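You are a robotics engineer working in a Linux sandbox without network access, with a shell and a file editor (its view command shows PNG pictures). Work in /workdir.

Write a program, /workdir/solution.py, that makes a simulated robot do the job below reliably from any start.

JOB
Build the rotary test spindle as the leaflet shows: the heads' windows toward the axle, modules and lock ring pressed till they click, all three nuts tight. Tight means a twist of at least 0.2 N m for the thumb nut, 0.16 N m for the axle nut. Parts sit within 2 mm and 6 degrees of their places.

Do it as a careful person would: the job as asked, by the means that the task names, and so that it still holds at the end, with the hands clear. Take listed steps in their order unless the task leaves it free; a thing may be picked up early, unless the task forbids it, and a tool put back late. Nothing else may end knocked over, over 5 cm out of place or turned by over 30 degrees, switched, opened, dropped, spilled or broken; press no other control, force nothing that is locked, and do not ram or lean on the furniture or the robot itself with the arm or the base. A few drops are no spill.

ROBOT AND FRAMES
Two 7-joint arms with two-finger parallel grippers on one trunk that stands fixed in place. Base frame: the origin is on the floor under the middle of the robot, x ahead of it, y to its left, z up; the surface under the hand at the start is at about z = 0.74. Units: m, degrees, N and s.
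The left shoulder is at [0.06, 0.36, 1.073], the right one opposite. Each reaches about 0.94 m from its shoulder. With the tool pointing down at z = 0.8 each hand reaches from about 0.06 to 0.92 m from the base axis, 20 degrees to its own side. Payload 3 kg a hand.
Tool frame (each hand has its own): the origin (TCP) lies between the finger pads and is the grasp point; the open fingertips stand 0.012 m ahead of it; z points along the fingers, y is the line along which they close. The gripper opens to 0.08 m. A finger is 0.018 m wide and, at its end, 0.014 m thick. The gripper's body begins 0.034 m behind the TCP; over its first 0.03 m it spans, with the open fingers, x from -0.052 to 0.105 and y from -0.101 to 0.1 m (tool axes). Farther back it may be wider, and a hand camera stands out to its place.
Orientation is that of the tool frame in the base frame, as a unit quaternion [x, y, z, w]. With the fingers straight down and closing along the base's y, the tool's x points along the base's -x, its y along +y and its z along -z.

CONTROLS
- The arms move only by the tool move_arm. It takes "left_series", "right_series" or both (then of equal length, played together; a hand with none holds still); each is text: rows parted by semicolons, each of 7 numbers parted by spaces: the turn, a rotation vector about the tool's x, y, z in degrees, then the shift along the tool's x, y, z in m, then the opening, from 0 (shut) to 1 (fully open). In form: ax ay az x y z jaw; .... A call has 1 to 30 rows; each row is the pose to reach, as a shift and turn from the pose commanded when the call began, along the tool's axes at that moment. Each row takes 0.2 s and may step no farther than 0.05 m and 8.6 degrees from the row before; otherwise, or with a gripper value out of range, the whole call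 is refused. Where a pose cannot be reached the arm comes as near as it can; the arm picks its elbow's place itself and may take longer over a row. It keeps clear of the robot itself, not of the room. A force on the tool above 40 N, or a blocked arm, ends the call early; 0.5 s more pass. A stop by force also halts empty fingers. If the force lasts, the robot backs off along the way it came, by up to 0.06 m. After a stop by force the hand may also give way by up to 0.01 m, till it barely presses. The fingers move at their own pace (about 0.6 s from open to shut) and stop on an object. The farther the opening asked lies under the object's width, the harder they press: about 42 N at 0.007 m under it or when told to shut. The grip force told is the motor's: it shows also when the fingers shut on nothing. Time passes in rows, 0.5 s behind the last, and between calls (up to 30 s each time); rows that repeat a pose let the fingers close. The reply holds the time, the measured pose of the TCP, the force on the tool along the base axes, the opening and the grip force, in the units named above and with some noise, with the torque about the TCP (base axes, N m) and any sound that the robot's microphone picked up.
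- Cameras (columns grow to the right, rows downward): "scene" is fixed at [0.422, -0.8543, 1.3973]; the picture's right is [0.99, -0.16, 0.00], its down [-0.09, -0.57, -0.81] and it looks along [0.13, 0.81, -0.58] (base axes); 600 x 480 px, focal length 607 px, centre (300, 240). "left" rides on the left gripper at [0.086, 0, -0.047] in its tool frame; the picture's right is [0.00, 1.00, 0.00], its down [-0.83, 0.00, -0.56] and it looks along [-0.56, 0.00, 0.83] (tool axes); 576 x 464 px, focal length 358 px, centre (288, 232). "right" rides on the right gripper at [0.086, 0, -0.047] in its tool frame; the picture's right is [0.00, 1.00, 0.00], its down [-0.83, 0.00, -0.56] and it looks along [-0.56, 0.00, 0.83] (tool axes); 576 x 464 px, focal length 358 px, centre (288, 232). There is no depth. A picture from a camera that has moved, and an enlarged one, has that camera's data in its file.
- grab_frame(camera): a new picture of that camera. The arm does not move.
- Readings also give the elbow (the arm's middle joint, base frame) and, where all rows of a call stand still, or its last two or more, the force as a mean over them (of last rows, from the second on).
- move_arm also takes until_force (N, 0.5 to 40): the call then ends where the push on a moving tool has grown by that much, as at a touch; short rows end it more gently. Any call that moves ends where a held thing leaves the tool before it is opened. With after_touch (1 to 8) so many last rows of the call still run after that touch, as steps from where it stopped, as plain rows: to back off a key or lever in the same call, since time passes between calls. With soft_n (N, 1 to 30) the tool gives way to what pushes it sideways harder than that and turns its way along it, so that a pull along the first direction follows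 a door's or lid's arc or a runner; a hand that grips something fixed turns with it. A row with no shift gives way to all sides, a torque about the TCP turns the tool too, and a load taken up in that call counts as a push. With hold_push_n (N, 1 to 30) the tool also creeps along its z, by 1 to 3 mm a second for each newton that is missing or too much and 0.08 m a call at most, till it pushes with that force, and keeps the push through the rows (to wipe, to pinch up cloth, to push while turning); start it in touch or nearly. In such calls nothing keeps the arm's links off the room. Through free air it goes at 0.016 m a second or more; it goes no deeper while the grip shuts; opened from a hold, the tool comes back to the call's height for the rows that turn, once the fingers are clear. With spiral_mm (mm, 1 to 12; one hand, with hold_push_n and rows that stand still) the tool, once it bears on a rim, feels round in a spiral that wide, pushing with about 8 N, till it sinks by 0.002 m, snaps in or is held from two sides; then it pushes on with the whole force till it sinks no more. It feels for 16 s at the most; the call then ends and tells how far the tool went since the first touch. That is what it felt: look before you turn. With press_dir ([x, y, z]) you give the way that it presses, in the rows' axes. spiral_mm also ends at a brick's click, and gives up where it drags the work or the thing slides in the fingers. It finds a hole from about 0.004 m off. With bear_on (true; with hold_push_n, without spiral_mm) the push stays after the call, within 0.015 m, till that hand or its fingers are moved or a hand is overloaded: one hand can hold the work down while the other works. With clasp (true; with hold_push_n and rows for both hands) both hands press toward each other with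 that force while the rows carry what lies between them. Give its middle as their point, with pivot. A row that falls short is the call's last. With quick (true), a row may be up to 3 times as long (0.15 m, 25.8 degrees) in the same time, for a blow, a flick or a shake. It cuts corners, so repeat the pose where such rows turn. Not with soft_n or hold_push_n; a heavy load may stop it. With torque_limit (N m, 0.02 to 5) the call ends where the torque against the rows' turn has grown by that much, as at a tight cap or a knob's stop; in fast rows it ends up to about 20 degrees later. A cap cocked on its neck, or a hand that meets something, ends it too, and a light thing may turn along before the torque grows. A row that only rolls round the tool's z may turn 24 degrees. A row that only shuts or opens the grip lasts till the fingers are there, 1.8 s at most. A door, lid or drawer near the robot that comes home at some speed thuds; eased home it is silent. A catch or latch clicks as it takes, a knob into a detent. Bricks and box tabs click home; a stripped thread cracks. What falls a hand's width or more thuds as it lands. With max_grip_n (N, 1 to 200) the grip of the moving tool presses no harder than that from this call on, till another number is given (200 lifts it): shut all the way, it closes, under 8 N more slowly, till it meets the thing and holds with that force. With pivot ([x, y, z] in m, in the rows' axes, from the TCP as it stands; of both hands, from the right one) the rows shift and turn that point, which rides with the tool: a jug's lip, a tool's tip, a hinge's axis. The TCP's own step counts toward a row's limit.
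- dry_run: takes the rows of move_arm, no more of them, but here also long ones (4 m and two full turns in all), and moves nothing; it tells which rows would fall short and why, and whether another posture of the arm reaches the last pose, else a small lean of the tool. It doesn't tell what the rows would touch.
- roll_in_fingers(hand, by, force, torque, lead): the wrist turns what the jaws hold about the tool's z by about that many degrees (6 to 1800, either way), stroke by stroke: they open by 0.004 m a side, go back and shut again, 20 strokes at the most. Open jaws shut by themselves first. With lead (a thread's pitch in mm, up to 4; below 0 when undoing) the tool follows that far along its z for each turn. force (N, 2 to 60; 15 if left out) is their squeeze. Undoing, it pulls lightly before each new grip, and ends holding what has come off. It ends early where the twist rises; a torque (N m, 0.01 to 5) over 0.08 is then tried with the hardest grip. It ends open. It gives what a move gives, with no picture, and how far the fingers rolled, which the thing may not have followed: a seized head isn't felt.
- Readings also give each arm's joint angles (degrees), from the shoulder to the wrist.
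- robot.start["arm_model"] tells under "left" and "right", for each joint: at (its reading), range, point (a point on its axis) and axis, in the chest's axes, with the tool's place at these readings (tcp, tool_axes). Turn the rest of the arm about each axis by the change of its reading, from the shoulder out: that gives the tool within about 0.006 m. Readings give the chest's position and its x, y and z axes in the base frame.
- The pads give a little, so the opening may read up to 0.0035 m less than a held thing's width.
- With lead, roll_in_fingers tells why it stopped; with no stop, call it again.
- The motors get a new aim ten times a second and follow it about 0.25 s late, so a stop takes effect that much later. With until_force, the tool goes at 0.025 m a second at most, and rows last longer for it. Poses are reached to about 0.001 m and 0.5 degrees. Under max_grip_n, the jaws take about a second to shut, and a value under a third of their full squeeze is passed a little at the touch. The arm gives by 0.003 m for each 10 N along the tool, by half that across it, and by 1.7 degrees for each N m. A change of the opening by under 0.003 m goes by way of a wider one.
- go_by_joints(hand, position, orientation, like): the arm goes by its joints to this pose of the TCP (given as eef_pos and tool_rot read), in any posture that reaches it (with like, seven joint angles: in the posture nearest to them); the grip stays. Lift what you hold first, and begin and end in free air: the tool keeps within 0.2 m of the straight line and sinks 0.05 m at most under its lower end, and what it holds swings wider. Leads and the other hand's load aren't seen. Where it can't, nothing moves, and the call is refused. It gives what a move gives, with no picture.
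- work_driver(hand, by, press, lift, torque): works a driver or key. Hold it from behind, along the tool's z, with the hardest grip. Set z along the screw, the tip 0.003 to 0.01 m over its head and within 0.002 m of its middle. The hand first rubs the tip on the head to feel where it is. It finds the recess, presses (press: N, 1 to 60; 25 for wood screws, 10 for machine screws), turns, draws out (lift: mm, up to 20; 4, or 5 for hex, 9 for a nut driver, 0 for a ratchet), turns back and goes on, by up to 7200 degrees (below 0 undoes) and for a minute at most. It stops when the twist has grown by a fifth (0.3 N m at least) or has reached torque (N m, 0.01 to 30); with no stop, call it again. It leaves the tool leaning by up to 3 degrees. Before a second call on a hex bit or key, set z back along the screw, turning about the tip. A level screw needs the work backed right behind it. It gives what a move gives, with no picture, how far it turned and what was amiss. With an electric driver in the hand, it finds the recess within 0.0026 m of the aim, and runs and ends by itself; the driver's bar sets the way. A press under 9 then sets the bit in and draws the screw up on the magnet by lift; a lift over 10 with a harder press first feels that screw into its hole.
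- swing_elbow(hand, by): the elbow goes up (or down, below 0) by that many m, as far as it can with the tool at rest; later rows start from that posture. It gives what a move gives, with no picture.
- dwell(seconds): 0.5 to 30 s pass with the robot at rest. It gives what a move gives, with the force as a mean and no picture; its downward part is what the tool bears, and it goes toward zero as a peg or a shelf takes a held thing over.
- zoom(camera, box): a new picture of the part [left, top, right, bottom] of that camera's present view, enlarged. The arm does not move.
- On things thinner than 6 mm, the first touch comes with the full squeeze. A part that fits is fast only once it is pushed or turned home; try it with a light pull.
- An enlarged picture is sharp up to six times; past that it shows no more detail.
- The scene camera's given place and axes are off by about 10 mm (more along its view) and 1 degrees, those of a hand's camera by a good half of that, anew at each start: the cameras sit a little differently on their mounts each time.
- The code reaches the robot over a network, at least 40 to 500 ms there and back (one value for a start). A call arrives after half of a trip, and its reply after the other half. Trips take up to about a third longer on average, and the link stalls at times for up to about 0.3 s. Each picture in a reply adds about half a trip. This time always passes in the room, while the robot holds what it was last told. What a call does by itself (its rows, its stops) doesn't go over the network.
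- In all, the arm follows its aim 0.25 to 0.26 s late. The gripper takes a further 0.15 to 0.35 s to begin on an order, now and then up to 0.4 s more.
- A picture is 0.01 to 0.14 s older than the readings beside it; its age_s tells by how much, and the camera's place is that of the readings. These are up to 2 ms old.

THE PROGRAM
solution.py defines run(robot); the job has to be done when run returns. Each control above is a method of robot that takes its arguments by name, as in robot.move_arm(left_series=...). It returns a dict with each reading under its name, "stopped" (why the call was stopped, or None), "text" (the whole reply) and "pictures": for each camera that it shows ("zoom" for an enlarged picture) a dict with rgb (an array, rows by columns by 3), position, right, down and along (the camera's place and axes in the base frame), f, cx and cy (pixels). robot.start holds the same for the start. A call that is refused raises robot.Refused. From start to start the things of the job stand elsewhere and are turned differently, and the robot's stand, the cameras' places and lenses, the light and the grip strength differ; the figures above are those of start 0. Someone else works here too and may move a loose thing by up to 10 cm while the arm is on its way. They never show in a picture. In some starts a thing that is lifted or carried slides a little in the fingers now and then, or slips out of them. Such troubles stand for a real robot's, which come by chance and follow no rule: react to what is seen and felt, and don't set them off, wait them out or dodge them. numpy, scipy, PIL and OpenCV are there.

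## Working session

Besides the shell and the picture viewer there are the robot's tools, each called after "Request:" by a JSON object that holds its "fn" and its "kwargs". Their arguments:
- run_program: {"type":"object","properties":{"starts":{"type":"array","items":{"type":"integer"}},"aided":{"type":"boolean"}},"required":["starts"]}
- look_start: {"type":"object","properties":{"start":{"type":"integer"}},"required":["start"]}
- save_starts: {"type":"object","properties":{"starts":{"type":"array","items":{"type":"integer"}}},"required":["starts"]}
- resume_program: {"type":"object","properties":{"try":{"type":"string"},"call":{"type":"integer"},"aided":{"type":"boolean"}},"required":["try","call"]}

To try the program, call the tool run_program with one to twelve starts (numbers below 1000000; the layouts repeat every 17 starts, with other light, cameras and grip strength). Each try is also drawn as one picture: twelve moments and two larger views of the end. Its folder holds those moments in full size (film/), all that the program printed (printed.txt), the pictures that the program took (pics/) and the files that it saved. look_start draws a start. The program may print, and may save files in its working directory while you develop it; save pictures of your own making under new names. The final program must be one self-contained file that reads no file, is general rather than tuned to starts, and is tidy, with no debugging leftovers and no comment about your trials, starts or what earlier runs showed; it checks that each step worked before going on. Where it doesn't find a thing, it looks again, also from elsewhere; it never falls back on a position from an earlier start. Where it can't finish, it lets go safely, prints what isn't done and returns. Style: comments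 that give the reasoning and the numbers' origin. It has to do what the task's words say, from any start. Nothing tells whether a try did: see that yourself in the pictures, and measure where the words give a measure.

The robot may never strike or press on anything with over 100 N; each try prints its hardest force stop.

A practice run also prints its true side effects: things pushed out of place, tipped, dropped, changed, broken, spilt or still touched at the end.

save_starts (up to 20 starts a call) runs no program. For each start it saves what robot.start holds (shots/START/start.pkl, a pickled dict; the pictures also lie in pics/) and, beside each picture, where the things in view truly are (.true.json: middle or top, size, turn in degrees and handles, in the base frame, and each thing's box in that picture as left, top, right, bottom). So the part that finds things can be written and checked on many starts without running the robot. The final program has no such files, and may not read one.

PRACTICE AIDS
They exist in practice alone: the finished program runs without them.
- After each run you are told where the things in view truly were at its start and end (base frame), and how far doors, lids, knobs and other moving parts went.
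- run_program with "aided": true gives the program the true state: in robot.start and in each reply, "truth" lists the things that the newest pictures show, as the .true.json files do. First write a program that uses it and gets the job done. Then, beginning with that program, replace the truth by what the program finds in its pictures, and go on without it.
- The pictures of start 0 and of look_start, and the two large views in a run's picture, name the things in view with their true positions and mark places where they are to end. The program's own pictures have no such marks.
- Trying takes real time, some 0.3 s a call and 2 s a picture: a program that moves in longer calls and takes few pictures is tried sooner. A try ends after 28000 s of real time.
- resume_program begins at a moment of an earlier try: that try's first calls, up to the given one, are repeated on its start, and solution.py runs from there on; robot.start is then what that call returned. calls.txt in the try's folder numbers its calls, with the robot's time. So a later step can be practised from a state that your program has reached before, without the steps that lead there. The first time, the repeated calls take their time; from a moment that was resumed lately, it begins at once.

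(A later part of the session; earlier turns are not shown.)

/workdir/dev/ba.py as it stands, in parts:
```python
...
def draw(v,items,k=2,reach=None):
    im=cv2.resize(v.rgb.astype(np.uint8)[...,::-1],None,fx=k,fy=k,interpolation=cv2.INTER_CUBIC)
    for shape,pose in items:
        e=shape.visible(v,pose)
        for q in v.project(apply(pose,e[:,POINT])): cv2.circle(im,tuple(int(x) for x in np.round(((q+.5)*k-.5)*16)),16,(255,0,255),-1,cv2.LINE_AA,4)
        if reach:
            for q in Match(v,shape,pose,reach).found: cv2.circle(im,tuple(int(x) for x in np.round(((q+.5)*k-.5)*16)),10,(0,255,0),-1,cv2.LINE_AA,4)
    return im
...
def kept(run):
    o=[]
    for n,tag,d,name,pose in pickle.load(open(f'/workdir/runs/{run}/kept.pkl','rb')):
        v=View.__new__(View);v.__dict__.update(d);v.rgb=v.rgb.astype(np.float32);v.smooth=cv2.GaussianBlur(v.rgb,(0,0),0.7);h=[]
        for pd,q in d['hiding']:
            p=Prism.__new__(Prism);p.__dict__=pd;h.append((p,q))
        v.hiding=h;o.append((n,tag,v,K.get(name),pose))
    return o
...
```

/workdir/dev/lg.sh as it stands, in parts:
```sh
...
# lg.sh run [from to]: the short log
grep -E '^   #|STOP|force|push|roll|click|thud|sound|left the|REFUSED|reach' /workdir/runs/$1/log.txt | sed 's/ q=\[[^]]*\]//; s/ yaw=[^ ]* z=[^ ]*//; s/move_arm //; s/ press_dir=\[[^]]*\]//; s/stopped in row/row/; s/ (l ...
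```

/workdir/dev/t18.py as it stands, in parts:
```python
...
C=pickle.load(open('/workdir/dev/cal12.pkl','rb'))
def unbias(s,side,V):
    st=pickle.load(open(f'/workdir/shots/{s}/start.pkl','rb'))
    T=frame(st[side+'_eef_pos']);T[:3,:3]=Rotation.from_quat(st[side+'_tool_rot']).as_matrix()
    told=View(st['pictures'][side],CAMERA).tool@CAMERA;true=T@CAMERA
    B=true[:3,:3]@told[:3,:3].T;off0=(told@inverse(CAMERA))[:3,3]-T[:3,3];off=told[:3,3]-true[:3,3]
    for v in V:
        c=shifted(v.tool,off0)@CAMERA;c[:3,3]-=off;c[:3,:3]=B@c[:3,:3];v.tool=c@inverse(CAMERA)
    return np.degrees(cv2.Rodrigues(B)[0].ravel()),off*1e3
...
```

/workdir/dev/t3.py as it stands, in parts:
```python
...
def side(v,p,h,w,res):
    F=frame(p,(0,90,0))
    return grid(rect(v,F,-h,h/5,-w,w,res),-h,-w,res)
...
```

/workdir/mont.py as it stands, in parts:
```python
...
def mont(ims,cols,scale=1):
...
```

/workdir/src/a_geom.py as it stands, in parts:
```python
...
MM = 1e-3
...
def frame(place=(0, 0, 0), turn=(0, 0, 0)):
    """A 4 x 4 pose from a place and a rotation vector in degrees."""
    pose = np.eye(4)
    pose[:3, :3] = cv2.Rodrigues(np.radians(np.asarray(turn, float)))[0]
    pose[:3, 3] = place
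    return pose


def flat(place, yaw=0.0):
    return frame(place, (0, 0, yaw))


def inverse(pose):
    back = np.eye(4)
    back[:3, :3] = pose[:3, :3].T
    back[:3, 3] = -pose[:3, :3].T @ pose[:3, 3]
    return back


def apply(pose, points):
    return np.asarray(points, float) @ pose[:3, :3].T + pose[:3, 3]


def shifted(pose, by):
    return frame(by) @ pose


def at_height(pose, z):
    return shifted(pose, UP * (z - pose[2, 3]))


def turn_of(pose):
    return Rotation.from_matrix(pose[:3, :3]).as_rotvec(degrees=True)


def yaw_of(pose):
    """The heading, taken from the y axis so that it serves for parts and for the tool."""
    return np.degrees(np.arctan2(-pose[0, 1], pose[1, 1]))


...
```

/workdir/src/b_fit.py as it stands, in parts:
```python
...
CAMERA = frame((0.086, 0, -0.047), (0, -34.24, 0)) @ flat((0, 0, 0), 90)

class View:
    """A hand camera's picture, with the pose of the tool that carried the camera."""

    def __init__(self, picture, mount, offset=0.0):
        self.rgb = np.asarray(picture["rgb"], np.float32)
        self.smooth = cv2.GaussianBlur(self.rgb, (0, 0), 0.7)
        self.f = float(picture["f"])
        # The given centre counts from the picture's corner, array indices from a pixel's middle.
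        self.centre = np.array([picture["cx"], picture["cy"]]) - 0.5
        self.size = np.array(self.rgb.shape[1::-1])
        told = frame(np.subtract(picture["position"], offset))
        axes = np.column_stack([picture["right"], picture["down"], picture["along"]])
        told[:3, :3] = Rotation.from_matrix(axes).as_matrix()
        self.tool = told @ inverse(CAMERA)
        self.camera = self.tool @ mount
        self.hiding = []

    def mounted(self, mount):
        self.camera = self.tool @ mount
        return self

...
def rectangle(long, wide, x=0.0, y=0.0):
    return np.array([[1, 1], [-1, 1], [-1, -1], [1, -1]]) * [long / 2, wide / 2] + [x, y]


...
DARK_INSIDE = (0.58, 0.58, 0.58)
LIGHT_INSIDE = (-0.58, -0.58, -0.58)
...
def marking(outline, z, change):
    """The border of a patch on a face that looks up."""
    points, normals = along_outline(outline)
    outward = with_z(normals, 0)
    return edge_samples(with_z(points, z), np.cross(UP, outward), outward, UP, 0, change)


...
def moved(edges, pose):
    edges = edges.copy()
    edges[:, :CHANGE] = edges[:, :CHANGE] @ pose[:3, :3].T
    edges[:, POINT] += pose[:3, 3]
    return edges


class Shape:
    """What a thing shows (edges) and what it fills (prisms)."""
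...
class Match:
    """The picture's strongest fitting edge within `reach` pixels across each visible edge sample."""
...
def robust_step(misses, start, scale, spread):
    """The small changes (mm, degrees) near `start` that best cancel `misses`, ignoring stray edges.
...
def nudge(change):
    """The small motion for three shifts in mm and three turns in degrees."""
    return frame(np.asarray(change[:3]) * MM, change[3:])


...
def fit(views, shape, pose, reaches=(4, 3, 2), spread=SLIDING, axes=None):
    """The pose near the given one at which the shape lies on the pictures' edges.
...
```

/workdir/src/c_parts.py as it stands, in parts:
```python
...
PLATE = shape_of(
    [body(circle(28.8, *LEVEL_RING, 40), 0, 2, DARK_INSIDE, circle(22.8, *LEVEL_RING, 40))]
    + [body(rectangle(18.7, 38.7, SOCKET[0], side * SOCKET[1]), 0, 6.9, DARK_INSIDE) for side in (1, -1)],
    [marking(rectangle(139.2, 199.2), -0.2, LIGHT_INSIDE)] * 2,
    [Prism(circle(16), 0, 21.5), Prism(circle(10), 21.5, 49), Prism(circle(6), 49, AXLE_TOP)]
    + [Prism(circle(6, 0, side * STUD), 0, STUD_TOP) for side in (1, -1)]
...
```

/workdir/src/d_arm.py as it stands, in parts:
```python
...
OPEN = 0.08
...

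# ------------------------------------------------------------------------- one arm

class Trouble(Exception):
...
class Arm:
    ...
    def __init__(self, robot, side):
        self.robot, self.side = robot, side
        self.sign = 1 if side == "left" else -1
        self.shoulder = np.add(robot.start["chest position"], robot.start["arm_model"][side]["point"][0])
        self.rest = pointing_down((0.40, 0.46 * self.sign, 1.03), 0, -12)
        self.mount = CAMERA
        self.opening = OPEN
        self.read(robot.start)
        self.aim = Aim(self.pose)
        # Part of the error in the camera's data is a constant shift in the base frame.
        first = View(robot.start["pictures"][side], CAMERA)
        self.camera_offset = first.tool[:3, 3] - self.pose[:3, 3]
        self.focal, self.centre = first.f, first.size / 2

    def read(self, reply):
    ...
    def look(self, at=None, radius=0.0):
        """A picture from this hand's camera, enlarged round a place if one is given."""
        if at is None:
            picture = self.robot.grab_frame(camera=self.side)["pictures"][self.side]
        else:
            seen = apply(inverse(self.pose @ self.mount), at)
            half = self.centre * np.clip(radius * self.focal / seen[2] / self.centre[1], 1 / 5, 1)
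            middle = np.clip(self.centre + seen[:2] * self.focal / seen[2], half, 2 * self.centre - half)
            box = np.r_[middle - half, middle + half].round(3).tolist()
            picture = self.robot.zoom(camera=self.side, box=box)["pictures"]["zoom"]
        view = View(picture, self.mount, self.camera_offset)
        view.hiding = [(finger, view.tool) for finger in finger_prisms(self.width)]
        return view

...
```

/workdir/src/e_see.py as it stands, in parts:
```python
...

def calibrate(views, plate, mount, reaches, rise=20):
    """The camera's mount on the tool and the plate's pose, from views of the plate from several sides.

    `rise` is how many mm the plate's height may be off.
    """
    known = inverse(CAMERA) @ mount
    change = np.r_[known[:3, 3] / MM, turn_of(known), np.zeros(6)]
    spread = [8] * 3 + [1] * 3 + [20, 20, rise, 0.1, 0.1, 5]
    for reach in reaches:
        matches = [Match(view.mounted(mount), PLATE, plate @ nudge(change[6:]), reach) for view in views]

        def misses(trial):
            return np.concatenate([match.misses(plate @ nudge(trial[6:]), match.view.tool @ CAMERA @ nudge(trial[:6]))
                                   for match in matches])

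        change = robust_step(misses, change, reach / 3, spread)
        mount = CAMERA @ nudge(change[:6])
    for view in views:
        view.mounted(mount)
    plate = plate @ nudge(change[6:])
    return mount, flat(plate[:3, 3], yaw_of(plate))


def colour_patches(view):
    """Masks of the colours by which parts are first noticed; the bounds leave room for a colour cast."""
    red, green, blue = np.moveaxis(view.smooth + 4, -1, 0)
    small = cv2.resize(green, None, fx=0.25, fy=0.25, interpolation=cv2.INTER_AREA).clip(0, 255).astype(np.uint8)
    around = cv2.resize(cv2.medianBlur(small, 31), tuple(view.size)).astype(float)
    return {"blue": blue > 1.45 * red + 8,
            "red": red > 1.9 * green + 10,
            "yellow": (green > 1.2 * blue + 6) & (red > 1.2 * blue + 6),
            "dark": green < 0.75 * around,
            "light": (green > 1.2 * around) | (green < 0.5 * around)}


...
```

```bash
cd /workdir && cat > dev/t21.py <<'EOF'
__name__='x';exec(open('/workdir/dev/t18.py').read())
def pads(o):
    h=o*500
    F=frame(turn=(0,90,0))   # shape z -> tool x, shape x -> tool -z
    return Shape([moved(marking(rectangle(15.3,9.5,-4.05,sd*(h+4.75)),9,DARK_INSIDE),F) for sd in(1,-1)],[])
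ims=[];C2={}
for s in(0,1,2,7):
    Ks=kept(f'012_start{s}')
    for side in('left','right'):
        A=[(tag.split(),v) for n,tag,v,k,p in Ks if tag.split()[0]==side];unbias(s,side,[v for t,v in A])
        m,P=C[s,side];P=at_height(P,0.756)
        for use in(('near','far'),('near','far','low')):
            V=[v for t,v in A if t[1] in use]
            m,P=calibrate(V,P,m,(10,6,4,3,2,2,2),1e-4)
            Fv=[(pads(float(t[3])),v.mounted(m)) for t,v in A if t[1]=='finger' and float(t[2])>0]
            for _,v in Fv: v.hiding=[]
            ch=np.zeros(3)
            for reach in(16,10,6,4):
                Ms=[Match(v,sh,v.tool@frame(ch*MM),reach) for sh,v in Fv]
                ch=robust_step(lambda c:np.concatenate([M.misses(M.view.tool@frame(c*MM)) for M in Ms]),ch,reach/3,3)
            print(s,side[0],len(V),((m-CAMERA)[:3,3]*1e3).round(2),(P[:3,3]*1e3).round(2),round(yaw_of(P),2),'finger',ch.round(2),'x at level',round(ch[0]+ch[2]*77/51,2))
        C2[s,side]=(m,P)
        ims.append(draw(Fv[2][1],[(Fv[2][0],Fv[2][1].tool@frame(ch*MM))],1,4))
pickle.dump(C2,open('dev/cal12b.pkl','wb'))
cv2.imwrite('v/a.jpg',mont(ims,4,0.7))
EOF
python3 dev/t21.py
```

```text
0 l 8 [3.97 1.69 4.22] [659.99 -20.09 756.  ] -0.03 finger [ 0.05  0.05 -0.64] x at level -0.93
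0 l 12 [3.92 1.47 4.21] [659.99 -20.07 756.  ] -0.07 finger [-0.02 -0.16 -0.07] x at level -0.13
0 r 8 [-7.98  4.22  2.85] [660.26 -20.33 756.  ] 0.03 finger [-0.36  0.2   1.4 ] x at level 1.75
0 r 12 [-7.79  3.86  3.03] [660.21 -20.29 756.  ] -0.05 finger [-0.2  -0.11  0.98] x at level 1.28
1 l 8 [ 4.71  2.13 -1.92] [609.81  30.07 756.  ] -0.04 finger [-0.36  0.08 -1.4 ] x at level -2.47
1 l 12 [ 4.76  1.82 -2.03] [609.84  30.03 756.  ] -0.06 finger [-0.31 -0.18 -1.51] x at level -2.59
1 r 8 [0.65 3.79 4.61] [609.86  30.42 756.  ] 0.01 finger [ 0.15 -0.26 -1.45] x at level -2.03
1 r 12 [0.64 4.23 4.64] [609.81  30.41 756.  ] 0.03 finger [ 0.14  0.09 -1.43] x at level -2.02
2 l 8 [ 8.61  3.05 -0.44] [659.82 -20.   756.  ] 0.01 finger [ 0.19 -0.05 -1.73] x at level -2.42
2 l 12 [ 8.6   3.1  -0.44] [659.8  -20.03 756.  ] 0.01 finger [ 0.2  -0.02 -1.73] x at level -2.42
2 r 8 [-1.09 -2.83  6.15] [659.83 -19.97 756.  ] 0.06 finger [-0.19  0.09 -0.7 ] x at level -1.25
2 r 12 [-0.93 -2.78  6.24] [659.83 -19.95 756.  ] 0.06 finger [-0.06  0.14 -0.7 ] x at level -1.12
7 l 8 [-2.67 -1.45 -8.09] [609.98 -19.85 756.  ] 0.2 finger [-0.2   0.4   0.64] x at level 0.76
7 l 12 [-2.8  -1.51 -8.2 ] [609.99 -19.79 756.  ] 0.22 finger [-0.3   0.4   0.55] x at level 0.53
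7 r 8 [ 4.71  5.44 -4.16] [610.47 -20.26 756.  ] -0.11 finger [-0.55  0.36  0.97] x at level 0.91
7 r 12 [ 4.9   4.97 -4.25] [610.42 -20.05 756.  ] -0.15 finger [-0.39  0.05 -0.43] x at level -1.05
```

View /workdir/v/a.jpg

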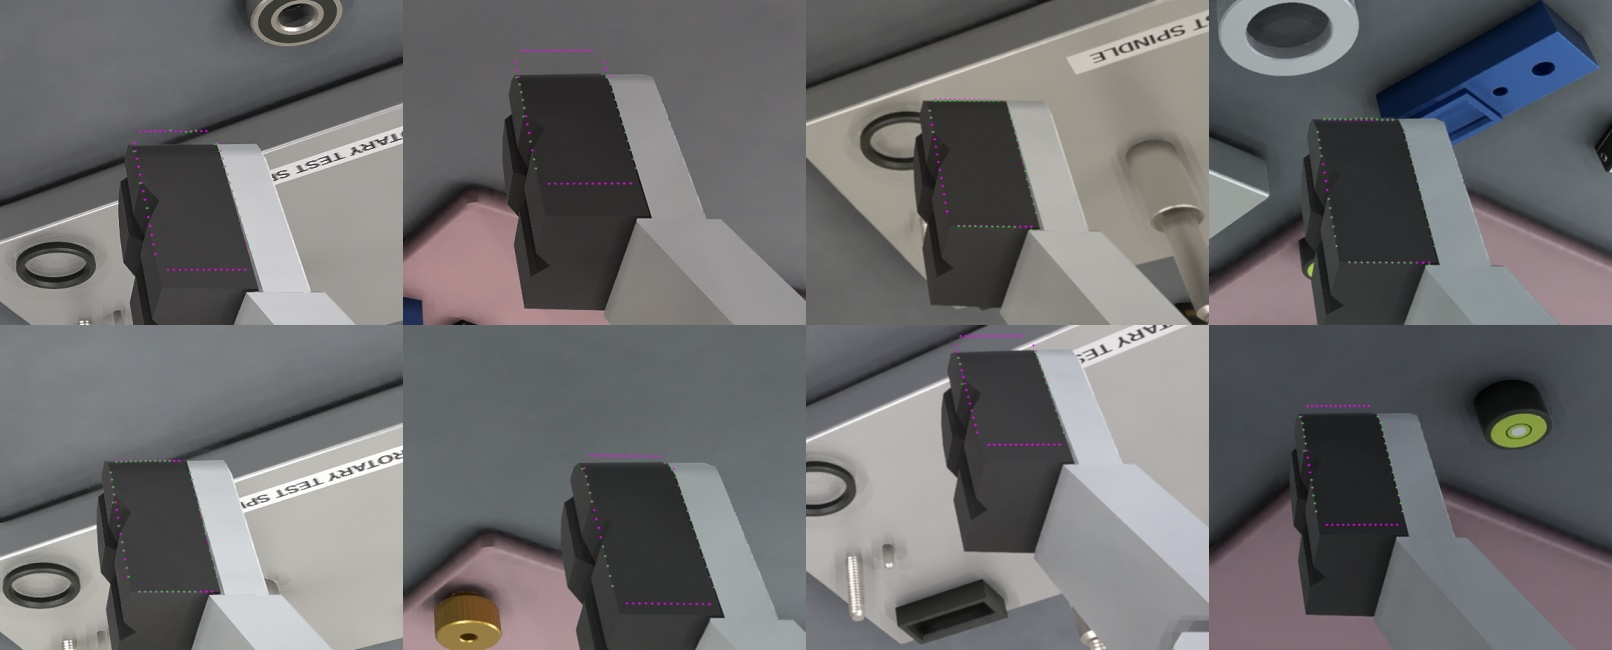

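```bash
cd /workdir && sed -i 's/return Shape(\[moved(marking(rectangle(15.3.*/return Shape([moved(marking(rectangle(15.3,w,-2.55,sd*(h+c)),9,ch),F) for sd in(1,-1) for w,c,ch in((9.5,4.75,DARK_INSIDE),(5,12,LIGHT_INSIDE))],[])/; s/for reach in(16,10,6,4)/for reach in(24,16,10,6,4)/' dev/t21.py && python3 dev/t21.py
```

```text
0 l 8 [3.97 1.69 4.22] [659.99 -20.09 756.  ] -0.03 finger [-0.11 -0.04 -0.21] x at level -0.43
0 l 12 [3.92 1.47 4.21] [659.99 -20.07 756.  ] -0.07 finger [-0.18 -0.23 -0.19] x at level -0.46
0 r 8 [-7.98  4.22  2.85] [660.26 -20.33 756.  ] 0.03 finger [-0.38  0.21 -0.7 ] x at level -1.44
0 r 12 [-7.79  3.86  3.03] [660.21 -20.29 756.  ] -0.05 finger [-0.22 -0.1  -0.6 ] x at level -1.12
1 l 8 [ 4.71  2.13 -1.92] [609.81  30.07 756.  ] -0.04 finger [-0.39  0.07  0.13] x at level -0.2
1 l 12 [ 4.76  1.82 -2.03] [609.84  30.03 756.  ] -0.06 finger [-0.34 -0.18  0.03] x at level -0.29
1 r 8 [0.65 3.79 4.61] [609.86  30.42 756.  ] 0.01 finger [ 0.11 -0.26  0.09] x at level 0.24
1 r 12 [0.64 4.23 4.64] [609.81  30.41 756.  ] 0.03 finger [0.1  0.09 0.1 ] x at level 0.25
2 l 8 [ 8.61  3.05 -0.44] [659.82 -20.   756.  ] 0.01 finger [ 0.12 -0.07 -0.18] x at level -0.15
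2 l 12 [ 8.6   3.1  -0.44] [659.8  -20.03 756.  ] 0.01 finger [ 0.12 -0.05 -0.18] x at level -0.15
2 r 8 [-1.09 -2.83  6.15] [659.83 -19.97 756.  ] 0.06 finger [-0.28  0.13 -0.19] x at level -0.56
2 r 12 [-0.93 -2.78  6.24] [659.83 -19.95 756.  ] 0.06 finger [-0.15  0.17 -0.15] x at level -0.37
7 l 8 [-2.67 -1.45 -8.09] [609.98 -19.85 756.  ] 0.2 finger [-0.23  0.41 -0.26] x at level -0.62
7 l 12 [-2.8  -1.51 -8.2 ] [609.99 -19.79 756.  ] 0.22 finger [-0.33  0.41 -0.32] x at level -0.81
7 r 8 [ 4.71  5.44 -4.16] [610.47 -20.26 756.  ] -0.11 finger [-0.56  0.36  0.1 ] x at level -0.41
7 r 12 [ 4.9   4.97 -4.25] [610.42 -20.05 756.  ] -0.15 finger [-0.41  0.05 -0.03] x at level -0.45
```

View /workdir/v/a.jpg

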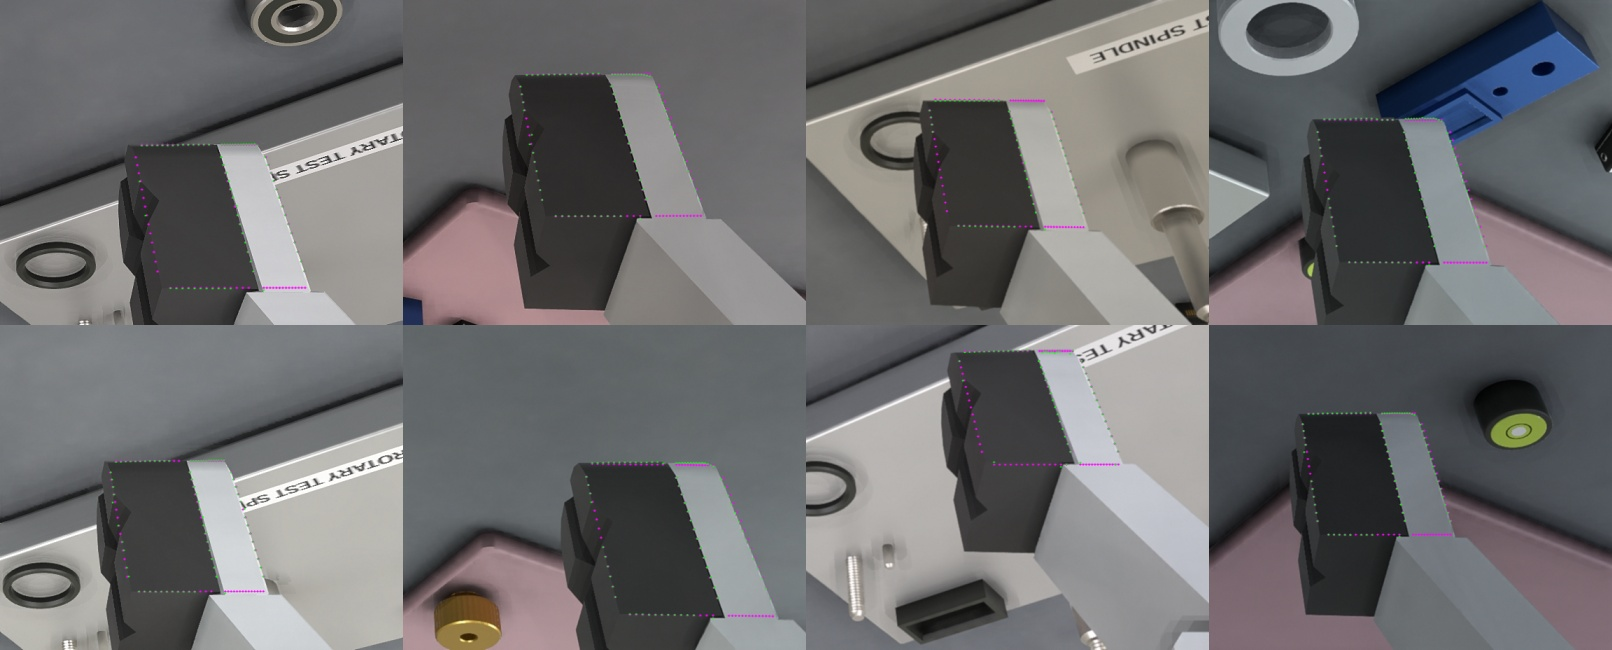

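```bash
cd /workdir && cat > dev/t22.py <<'EOF'
__name__='x';exec(open('/workdir/dev/t18.py').read())
class Pads(Shape):
    def visible(s,view,pose,clipped=True): return s.edges
F=frame(turn=(0,90,0))
PADS=Pads([moved(marking(rectangle(15.3,w,-2.4,sd*(40+c)),8.8,ch)[sl],F) for sd in(1,-1) for w,c,ch in((9.5,4.75,DARK_INSIDE),(5,12,LIGHT_INSIDE)) for sl in [slice(0,42,2)]],[])
def calibrate2(views, plate, mount, reaches, rise=20):
    known = inverse(CAMERA) @ mount
    change = np.r_[known[:3, 3] / MM, turn_of(known), np.zeros(6)]
    spread = [8] * 3 + [1] * 3 + [20, 20, rise, 0.01, 0.01, 5]
    for reach in reaches:
        matches = [Match(view.mounted(mount), PLATE, plate @ nudge(change[6:]), reach) for view in views]
        fm = [Match(view, PADS, view.tool, reach) for view in views]
        def misses(trial):
            c=CAMERA @ nudge(trial[:6])
            return np.concatenate([match.misses(plate @ nudge(trial[6:]), match.view.tool @ c) for match in matches]+[m.misses(m.view.tool,m.view.tool@c) for m in fm])
        change = robust_step(misses, change, reach / 3, spread)
        mount = CAMERA @ nudge(change[:6])
    for view in views: view.mounted(mount)
    plate = plate @ nudge(change[6:])
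    return mount, flat(plate[:3, 3], yaw_of(plate))
C3={}
for s in(0,1,2,7):
    Ks=kept(f'012_start{s}')
    for side in('left','right'):
        A=[(tag.split(),v) for n,tag,v,k,p in Ks if tag.split()[0]==side];unbias(s,side,[v for t,v in A])
        m,P=C[s,side]
        for use,rise in((('near','far'),20),(('near','far','low'),20),(('near','far'),1e-4)):
            V=[v for t,v in A if t[1] in use]
            m,P=calibrate2(V,at_height(P,0.756),m,(16,10,6,4,3,2,2,2),rise)
            W=[v.mounted(m) for t,v in A if t[1]=='low']
            e=np.array([apply(fit([v],PLATE,P)-P,(-.048,-.066,0))[:2] for v in W])*1e3
            print(s,side[0],len(V),((m-CAMERA)[:3,3]*1e3).round(2),(P[:3,3]*1e3).round(2),round(yaw_of(P),2),'res %.2f'%np.mean([np.median(np.abs(Match(v,PLATE,P,2).misses(P))) for v in V]),'%.2f'%np.mean([np.median(np.abs(Match(v,PADS,v.tool,2).misses(v.tool))) for v in V]),'low err',np.sqrt((e**2).mean(0)).round(2))
        C3[s,side]=(m,P)
pickle.dump(C3,open('dev/cal12c.pkl','wb'))
EOF
python3 dev/t22.py
```

```text
0 l 8 [3.87 1.68 4.16] [660.02 -20.1  755.84] -0.0 res 0.17 0.14 low err [0.15 0.25]
0 l 12 [3.88 1.63 4.16] [660.02 -20.01 755.92] -0.0 res 0.30 0.15 low err [0.11 0.16]
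0 l 8 [3.9  1.68 4.16] [659.99 -20.08 756.  ] -0.01 res 0.18 0.15 low err [0.12 0.18]
0 r 8 [-7.64  4.    3.51] [660.3  -20.32 755.32] 0.02 res 0.23 0.15 low err [0.27 0.21]
0 r 12 [-7.61  3.98  3.51] [660.21 -20.24 755.44] -0.01 res 0.34 0.14 low err [0.19 0.09]
0 r 8 [-7.56  4.01  3.51] [660.18 -20.33 756.  ] 0.02 res 0.30 0.13 low err [0.35 0.26]
1 l 8 [ 4.83  2.   -2.09] [609.83  30.03 756.06] -0.02 res 0.23 0.18 low err [0.24 0.21]
1 l 12 [ 4.82  1.93 -2.09] [609.85  30.09 756.  ] -0.01 res 0.31 0.20 low err [0.23 0.23]
1 l 8 [ 4.82  1.99 -2.09] [609.84  30.03 756.  ] -0.01 res 0.23 0.19 low err [0.24 0.22]
1 r 8 [0.5  4.08 4.25] [609.9   30.44 755.9 ] 0.04 res 0.29 0.20 low err [0.24 0.39]
1 r 12 [0.51 4.19 4.22] [609.87  30.38 756.24] -0.02 res 0.34 0.20 low err [0.1  0.21]
1 r 8 [0.51 4.09 4.26] [609.88  30.44 756.  ] 0.04 res 0.30 0.20 low err [0.19 0.34]
2 l 8 [ 8.52  3.07 -0.64] [659.85 -19.99 756.06] 0.03 res 0.16 0.19 low err [0.34 0.34]
2 l 12 [ 8.53  3.1  -0.64] [659.8  -20.02 756.11] 0.03 res 0.27 0.20 low err [0.35 0.29]
2 l 8 [ 8.5   3.07 -0.64] [659.86 -19.99 756.  ] 0.03 res 0.16 0.18 low err [0.34 0.37]
2 r 8 [-0.97 -2.93  6.19] [659.88 -20.04 755.75] 0.02 res 0.24 0.21 low err [0.3  0.38]
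2 r 12 [-0.94 -2.89  6.17] [659.87 -20.03 755.93] 0.0 res 0.36 0.24 low err [0.26 0.27]
2 r 8 [-0.95 -2.93  6.17] [659.85 -20.02 756.  ] 0.02 res 0.25 0.20 low err [0.26 0.25]
7 l 8 [-2.48 -1.9  -7.84] [609.95 -19.98 755.56] 0.08 res 0.41 0.16 low err [0.35 0.42]
7 l 12 [-2.46 -1.8  -7.89] [609.93 -19.99 755.61] 0.02 res 0.55 0.20 low err [0.39 0.4 ]
7 l 8 [-2.43 -1.87 -7.88] [609.88 -19.94 756.  ] 0.07 res 0.42 0.20 low err [0.43 0.55]
7 r 8 [ 5.03  4.95 -4.24] [610.46 -20.25 755.49] -0.1 res 0.26 0.22 low err [0.28 0.39]
7 r 12 [ 5.1   4.92 -4.23] [610.38 -20.06 755.84] -0.12 res 0.35 0.17 low err [0.15 0.14]
7 r 8 [ 5.1   4.94 -4.23] [610.38 -20.17 756.  ] -0.09 res 0.34 0.17 low err [0.12 0.24]
```

```bash
cd /workdir && grep -E 'checkpoint|# landed|spiral|# pressed|roll' runs/011_start0/log.txt | sed 's/ q=\[[^]]*\]//; s/ yaw=[^ ]* z=[^ ]*//; s/move_arm.*spiral_mm=3//; s/ T=[^ ]*//; s/ p=[^ ]*//; s/stopped in row . ([a-z]* hand)://; s/tool went since the first touch//' | cut -c1-360
```

```text
   # ===== head bracket checkpoint 43
   # landed [-0.03 -0.64  0.15] over plate 0.15
   # pressed [ 0.17 -0.64  0.15]
   # ===== head bracket checkpoint 60
   # landed [ 0.16 -0.57 20.5 ] over plate 20.50
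73  -> t=146.2 F=[0.4,-0.6,1.1] w=23.7 g=41.6 STOP the left : [-0.0013, 0.0001, 0.0001] |  it sank and bears again, or is held from two sides; the commanded pose is now the measured one
   # spiral [-1.33 -1.2  -0.49]
   # pressed [-1.01 -1.6  -0.55]
   # ===== thumb nut checkpoint 78
   # landed [ 0.56 -0.21  4.45] over plate 15.95
92 roll_in_fingers hand=left by=1800 lead=1 torque=0.3 -> t=170.1 F=[0.5,1.3,-0.6] w=0.2 g=32.3 STOP fingers rolled: 0.0 | strokes: 0 | stopped: the jaws are shut, and hold nothing
   # rolled [-0.34  0.19  4.55]
   # ===== thumb nut checkpoint 96
   # landed [ 0.4  -0.63  9.1 ] over plate 20.60
110 roll_in_fingers hand=left by=1800 lead=1 torque=0.3 -> t=210.3 F=[-0.4,0.1,-0.2] w=0.0 g=8.3 STOP fingers rolled: 170.0 | strokes: 2 | stopped: the grip shut on nothing
   # rolled [ 1.89 -0.98  6.  ]
   # ===== read head checkpoint 114
   # landed [ 0.49 -0.7   2.49] over plate 13.99
127  -> t=241.3 F=[0.9,0.7,3.0] w=11.7 g=41.7 STOP the left : [-0.0025, 0.0029, -0.0022] |  it sank and bears again, or is held from two sides; the commanded pose is now the measured one
   # spiral [-1.52  2.24  0.39]
   # pressed [-1.09  1.92  0.19]
   # ===== read head checkpoint 132
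   # landed [0.08 0.47 2.31] over plate 13.81
146  -> t=275.3 F=[0.3,-0.2,1.2] w=11.8 g=41.8 STOP the right : [-0.0036, -0.0029, -0.0019] |  it sank and bears again, or is held from two sides; the commanded pose is now the measured one
   # spiral [-2.96 -1.62  0.41]
   # pressed [-2.56 -1.47  0.21]
   # ===== bubble level checkpoint 151
   # landed [-1.37  0.33  1.44] over plate 1.44
165  -> t=305.3 F=[0.5,-1.2,-0.1] w=20.6 g=42.2 STOP the left : [-0.0012, 0.0008, -0.0012] |  it sank and bears again, or is held from two sides; the commanded pose is now the measured one
   # spiral [-2.42  0.94  0.14]
   # pressed [-2.05  0.64  0.04]
   # ===== interface module checkpoint 170
   # landed [-0.19 -0.23  5.82] over plate 6.82
183  -> t=333.6 F=[-2.6,1.3,2.1] w=11.3 g=41.4 STOP the left : [-0.0024, 0.0003, -0.0006] |  it sank and bears again, or is held from two sides; the commanded pose is now the measured one
   # spiral [-2.76  0.5   5.03]
   # pressed [-2.49  0.41 -1.07]
   # ===== interface module checkpoint 188
   # landed [0.05 0.03 6.12] over plate 7.12
201  -> t=363.3 F=[0.2,-1.5,-0.8] w=11.1 g=41.9 STOP the left : [-0.0027, 0.0008, -0.0062] | heard: snap |  it sank and bears again, or is held from two sides; the commanded pose is now the measured one
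   # spiral [-2.08  0.47 -0.28]
   # pressed [-1.57  0.45 -1.18]
   # ===== ball bearing checkpoint 206
   # landed [-0.25 -0.72 27.5 ] over plate 49.00
   # pressed [-0.03 -0.44 27.5 ]
   # ===== bearing spacer checkpoint 224
   # landed [-0.73  0.59 19.24] over plate 48.74
   # pressed [-1.15  0.48 18.74]
   # ===== ball bearing checkpoint 241
   # landed [-0.13  0.06  7.07] over plate 48.57
   # pressed [-0.01  0.27  7.07]
   # ===== spindle hub checkpoint 258
   # landed [-0.94 -0.84 33.13] over plate 52.63
   # pressed [ 0.38 -0.65 30.54]
   # ===== code disc checkpoint 275
   # landed [-0.63  0.58  6.33] over plate 28.83
   # pressed [-0.75  0.76  6.03]
   # ===== lock ring checkpoint 292
   # landed [-0.13  0.1  19.69] over plate 53.69
   # pressed [1.39 1.56 9.19]
   # ===== axle nut checkpoint 309
   # landed [-0.02  0.82 10.67] over plate 60.17
323 roll_in_fingers hand=right by=1800 lead=1 torque=0.3 -> t=539.1 F=[0.0,-0.2,0.4] w=0.3 g=32.8 STOP fingers rolled: 170.0 | strokes: 2 | stopped: the grip shut on nothing
   # rolled [ 2.89 -0.08 22.76]
```

```bash
cd /workdir && python3 - <<'EOF'
import re
def sub(f,a,b):
    s=open(f).read();assert s.count(a)==1,(f,a,s.count(a));open(f,'w').write(s.replace(a,b))
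sub('src/b_fit.py','''class View:
    """A hand camera's picture, with the pose of the tool that carried the camera."""

    def __init__(self, picture, mount, offset=0.0):
''','''def told_camera(picture):
    pose = frame(picture["position"])
    axes = np.column_stack([picture["right"], picture["down"], picture["along"]])
    pose[:3, :3] = Rotation.from_matrix(axes).as_matrix()
    return pose


class View:
    """A hand camera's picture, with the pose of the tool that carried the camera."""

    def __init__(self, picture, tool, mount):
''')
sub('src/b_fit.py','''        told = frame(np.subtract(picture["position"], offset))
        axes = np.column_stack([picture["right"], picture["down"], picture["along"]])
        told[:3, :3] = Rotation.from_matrix(axes).as_matrix()
        self.tool = told @ inverse(CAMERA)
        self.camera = self.tool @ mount
''','''        self.tool, self.camera = tool, tool @ mount
''')
sub('src/d_arm.py','''        # Part of the error in the camera's data is a constant shift in the base frame.
        first = View(robot.start["pictures"][side], CAMERA)
        self.camera_offset = first.tool[:3, 3] - self.pose[:3, 3]
        self.focal, self.centre = first.f, first.size / 2
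''','''        # Part of the error in the camera's data is a constant shift and turn in the base frame.
        first = robot.start["pictures"][side]
        told, true = told_camera(first), self.pose @ CAMERA
        self.told_shift, self.told_turn = (true - told)[:3, 3], (true @ inverse(told))[:3, :3]
        self.focal, self.centre = first["f"], np.array([first["cx"], first["cy"]])
''')
sub('src/d_arm.py','''        view = View(picture, self.mount, self.camera_offset)
''','''        camera = shifted(told_camera(picture), self.told_shift)
        camera[:3, :3] = self.told_turn @ camera[:3, :3]
        view = View(picture, camera @ inverse(CAMERA), self.mount)
''')
sub('src/d_arm.py','''# ------------------------------------------------------------------------- one arm
''','''class Fingertips(Shape):
    """The open fingers' ends as their own camera sees them: a dark pad and its light backing each."""

    def __init__(self):
        patches = [marking(rectangle(15.3, wide, -2.4, side * (OPEN / MM / 2 + middle)), 8.8, change)[:42:2]
                   for side in (1, -1) for wide, middle, change in ((9.5, 4.75, DARK_INSIDE), (5, 12, LIGHT_INSIDE))]
        super().__init__([moved(patch, frame(turn=(0, 90, 0))) for patch in patches], [])

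    def visible(self, view, pose, clipped=True):
        return self.edges


FINGERTIPS = Fingertips()


# ------------------------------------------------------------------------- one arm
''')
s=open('src/e_see.py').read()
a=s.index('def calibrate');b=s.index('def colour_patches')
s=s[:a]+'''def calibrate(views, plate, mount, reaches, rise=20):
    """The camera's mount on the tool and the plate's pose, from views of the plate and the open fingers.

    `rise` is how many mm the plate's height may be off.
    """
    known = inverse(CAMERA) @ mount
    change = np.r_[known[:3, 3] / MM, turn_of(known), np.zeros(6)]
    spread = [8] * 3 + [1] * 3 + [20, 20, rise, 0.01, 0.01, 5]
    # The fingers are too near to be found before the mount is roughly known.
    finger_views = [] if mount is CAMERA else views
    for reach in reaches:
        on_plate = [Match(view.mounted(mount), PLATE, plate @ nudge(change[6:]), reach) for view in views]
        on_fingers = [Match(view, FINGERTIPS, view.tool, reach) for view in finger_views]

        def misses(trial):
            camera, there = CAMERA @ nudge(trial[:6]), plate @ nudge(trial[6:])
            return np.concatenate([match.misses(there, match.view.tool @ camera) for match in on_plate]
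                                  + [match.misses(frame(), camera) for match in on_fingers])

        change = robust_step(misses, change, reach / 3, spread)
        mount = CAMERA @ nudge(change[:6])
    for view in views:
        view.mounted(mount)
    plate = plate @ nudge(change[6:])
    return mount, flat(plate[:3, 3], yaw_of(plate))


'''+s[b:]
open('src/e_see.py','w').write(s)
EOF
cat > dev/sub.py <<'EOF'
def sub(f,a,b):
    f='/workdir/src/'+[x for x in __import__('os').listdir('/workdir/src') if x.startswith(f+'_')][0]
    s=open(f).read();assert s.count(a)==1,(f,a,s.count(a));open(f,'w').write(s.replace(a,b))
def between(f,a,b,new):
    f='/workdir/src/'+[x for x in __import__('os').listdir('/workdir/src') if x.startswith(f+'_')][0]
    s=open(f).read();assert s.count(a)==1,(f,a,s.count(a));i=s.index(a);j=s.index(b,i+1) if b else len(s);open(f,'w').write(s[:i]+new+s[j:])
EOF
cat dev/data8.py dev/t14.py dev/t15.py; for s in 0 1 2 3 7; do python3 -c "
import json;d=json.load(open('/workdir/shots/$s/pics/000_left.json'));print(d['f'],d['cx'],d['cy'])"; done; python3 -c "
import json;d=json.load(open('/workdir/shots/0/pics/000_scene.true.json'));
for t in (d if isinstance(d,list) else d.get('things',d)): print({k:v for k,v in t.items() if k in('name','size')})"
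```

```text
CAL=pickle.load(open('/workdir/dev/cal8.pkl','rb'))
def load8(s):
    D,P0=pickle.load(open(f'/workdir/runs/008_start{s}/D.pkl','rb'));M,P=CAL[s]
    V=[]
    for side in('left','right'):
        b=np.median([View(d,CAMERA).tool[:3,3]-d['p'] for d in D if d['side']==side],0)
        for d in D:
            if d['side']==side and d['tag']=='survey':
                v=View(dict(d,position=np.array(d['position'])-b),M[side]);v.hiding=[(p,v.tool) for p in finger_prisms(0.08)];V.append(v)
    return V,shifted(P,-b)
def truth_of(s):
    T={}
    for f in glob.glob(f'/workdir/shots/{s%17}/pics/*.true.json'):
        for t in json.load(open(f))['things']: T[(t['name'],tuple(t['centre']))]=t
    return list(T.values())
exec(open('/workdir/dev/ba.py').read());exec(open('/workdir/dev/data8.py').read())
for s in ([int(a) for a in sys.argv[1:]] or CAL):
    V,P=load8(s);t=time.time();B=Bench(P);B.find_trays(V);B.find_leaflet(V)
    for v in V: v.hiding+=[(LEAFLET_STAND,B.leaflet@STAND_ON_LEAFLET)]
    miss=B.find_parts(V,[k for k in KINDS for _ in range(k.count)]);T=truth_of(s);o=[]
    for p in B.loose:
        tt=min((t for t in T if t['name']==p.kind.name),key=lambda t:length(p.middle-t['centre']));d=length(p.middle-tt['centre'])*1e3
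        dy=wrap(yaw_of(p.pose)-tt['yaw'],p.kind.period) if p.kind.period else 0
        if d>2 or abs(dy)>4: o.append((p.kind.name,p.middle.round(3),tt['centre'],round(dy)))
    print(s,B.leaflet[:2,3],[k.name for k in miss],o,round(time.time()-t))
    pickle.dump((B.plate,B.trays,B.leaflet,[(p.kind.name,p.pose) for p in B.loose]),open(f'/workdir/dev/bench{s}.pkl','wb'))
exec(open('/workdir/dev/ba.py').read())
class R: start=pickle.load(open('/workdir/shots/0/start.pkl','rb'))
arms=[Arm(R,s) for s in('left','right')];K={k.name:k for k in KINDS}
G={k:grips_of(k) for k in KINDS}
for s in [int(a) for a in sys.argv[1:]]:
    P,tr,L,ps=pickle.load(open(f'/workdir/dev/bench{s}.pkl','rb'));B=Bench(P);B.trays=tr;B.leaflet=L;B.loose=[Part(K[n],p) for n,p in ps];o=[];t=time.time()
    for kind,st in STEPS:
        goals=[P@st@flat((0,0,0),y) for y in range(0,360,kind.period or 15)]
        gs=[g for g in G[kind] if g.lean==0 or 'nut' not in kind.name]
        c=[(best_plan(B,arms,p,goals,gs),p) for p in B.loose if p.kind is kind]
        pl,p=min(c,key=lambda x:x[0].cost if x[0] else 99)
        tag=''
        if not pl:
            pl=best_plan(B,arms,p,[flat((0.42,0.0,0.9),y) for y in range(0,360,15)],G[kind]);tag='STAGE'
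        o.append('%s:%s'%(kind.name.split()[-1],'NONE%s'%p.pose[:2,3] if not pl else '%s%s%.1f%s'%(tag,pl.arm.side[0],pl.cost,'/%d'%pl.grip.lean if pl.grip.lean else '')))
        B.loose.remove(p);B.built.append(Part(kind,P@st))
    print(s,*o,round(time.time()-t))
358.3 288.0 232.0
358.3 288.0 232.0
358.3 288.0 232.0
358.3 288.0 232.0
358.3 288.0 232.0
{'name': 'head bracket', 'size': [0.063, 0.024, 0.014]}
{'name': 'read head', 'size': [0.021, 0.013, 0.01]}
{'name': 'ball bearing', 'size': [0.026, 0.026, 0.008]}
{'name': 'head bracket', 'size': [0.063, 0.024, 0.014]}
{'name': 'read head', 'size': [0.021, 0.013, 0.01]}
{'name': 'ball bearing', 'size': [0.026, 0.026, 0.008]}
{'name': 'bubble level', 'size': [0.022, 0.022, 0.012]}
{'name': 'bearing spacer', 'size': [0.016, 0.016, 0.012]}
{'name': 'spindle hub', 'size': [0.048, 0.048, 0.034]}
{'name': 'code disc', 'size': [0.108, 0.108, 0.012]}
{'name': 'thumb nut', 'size': [0.025, 0.025, 0.014]}
{'name': 'interface module', 'size': [0.032, 0.012, 0.032]}
{'name': 'thumb nut', 'size': [0.025, 0.025, 0.014]}
{'name': 'interface module', 'size': [0.032, 0.012, 0.032]}
{'name': 'lock ring', 'size': [0.048, 0.048, 0.011]}
{'name': 'axle nut', 'size': [0.03, 0.03, 0.018]}
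```

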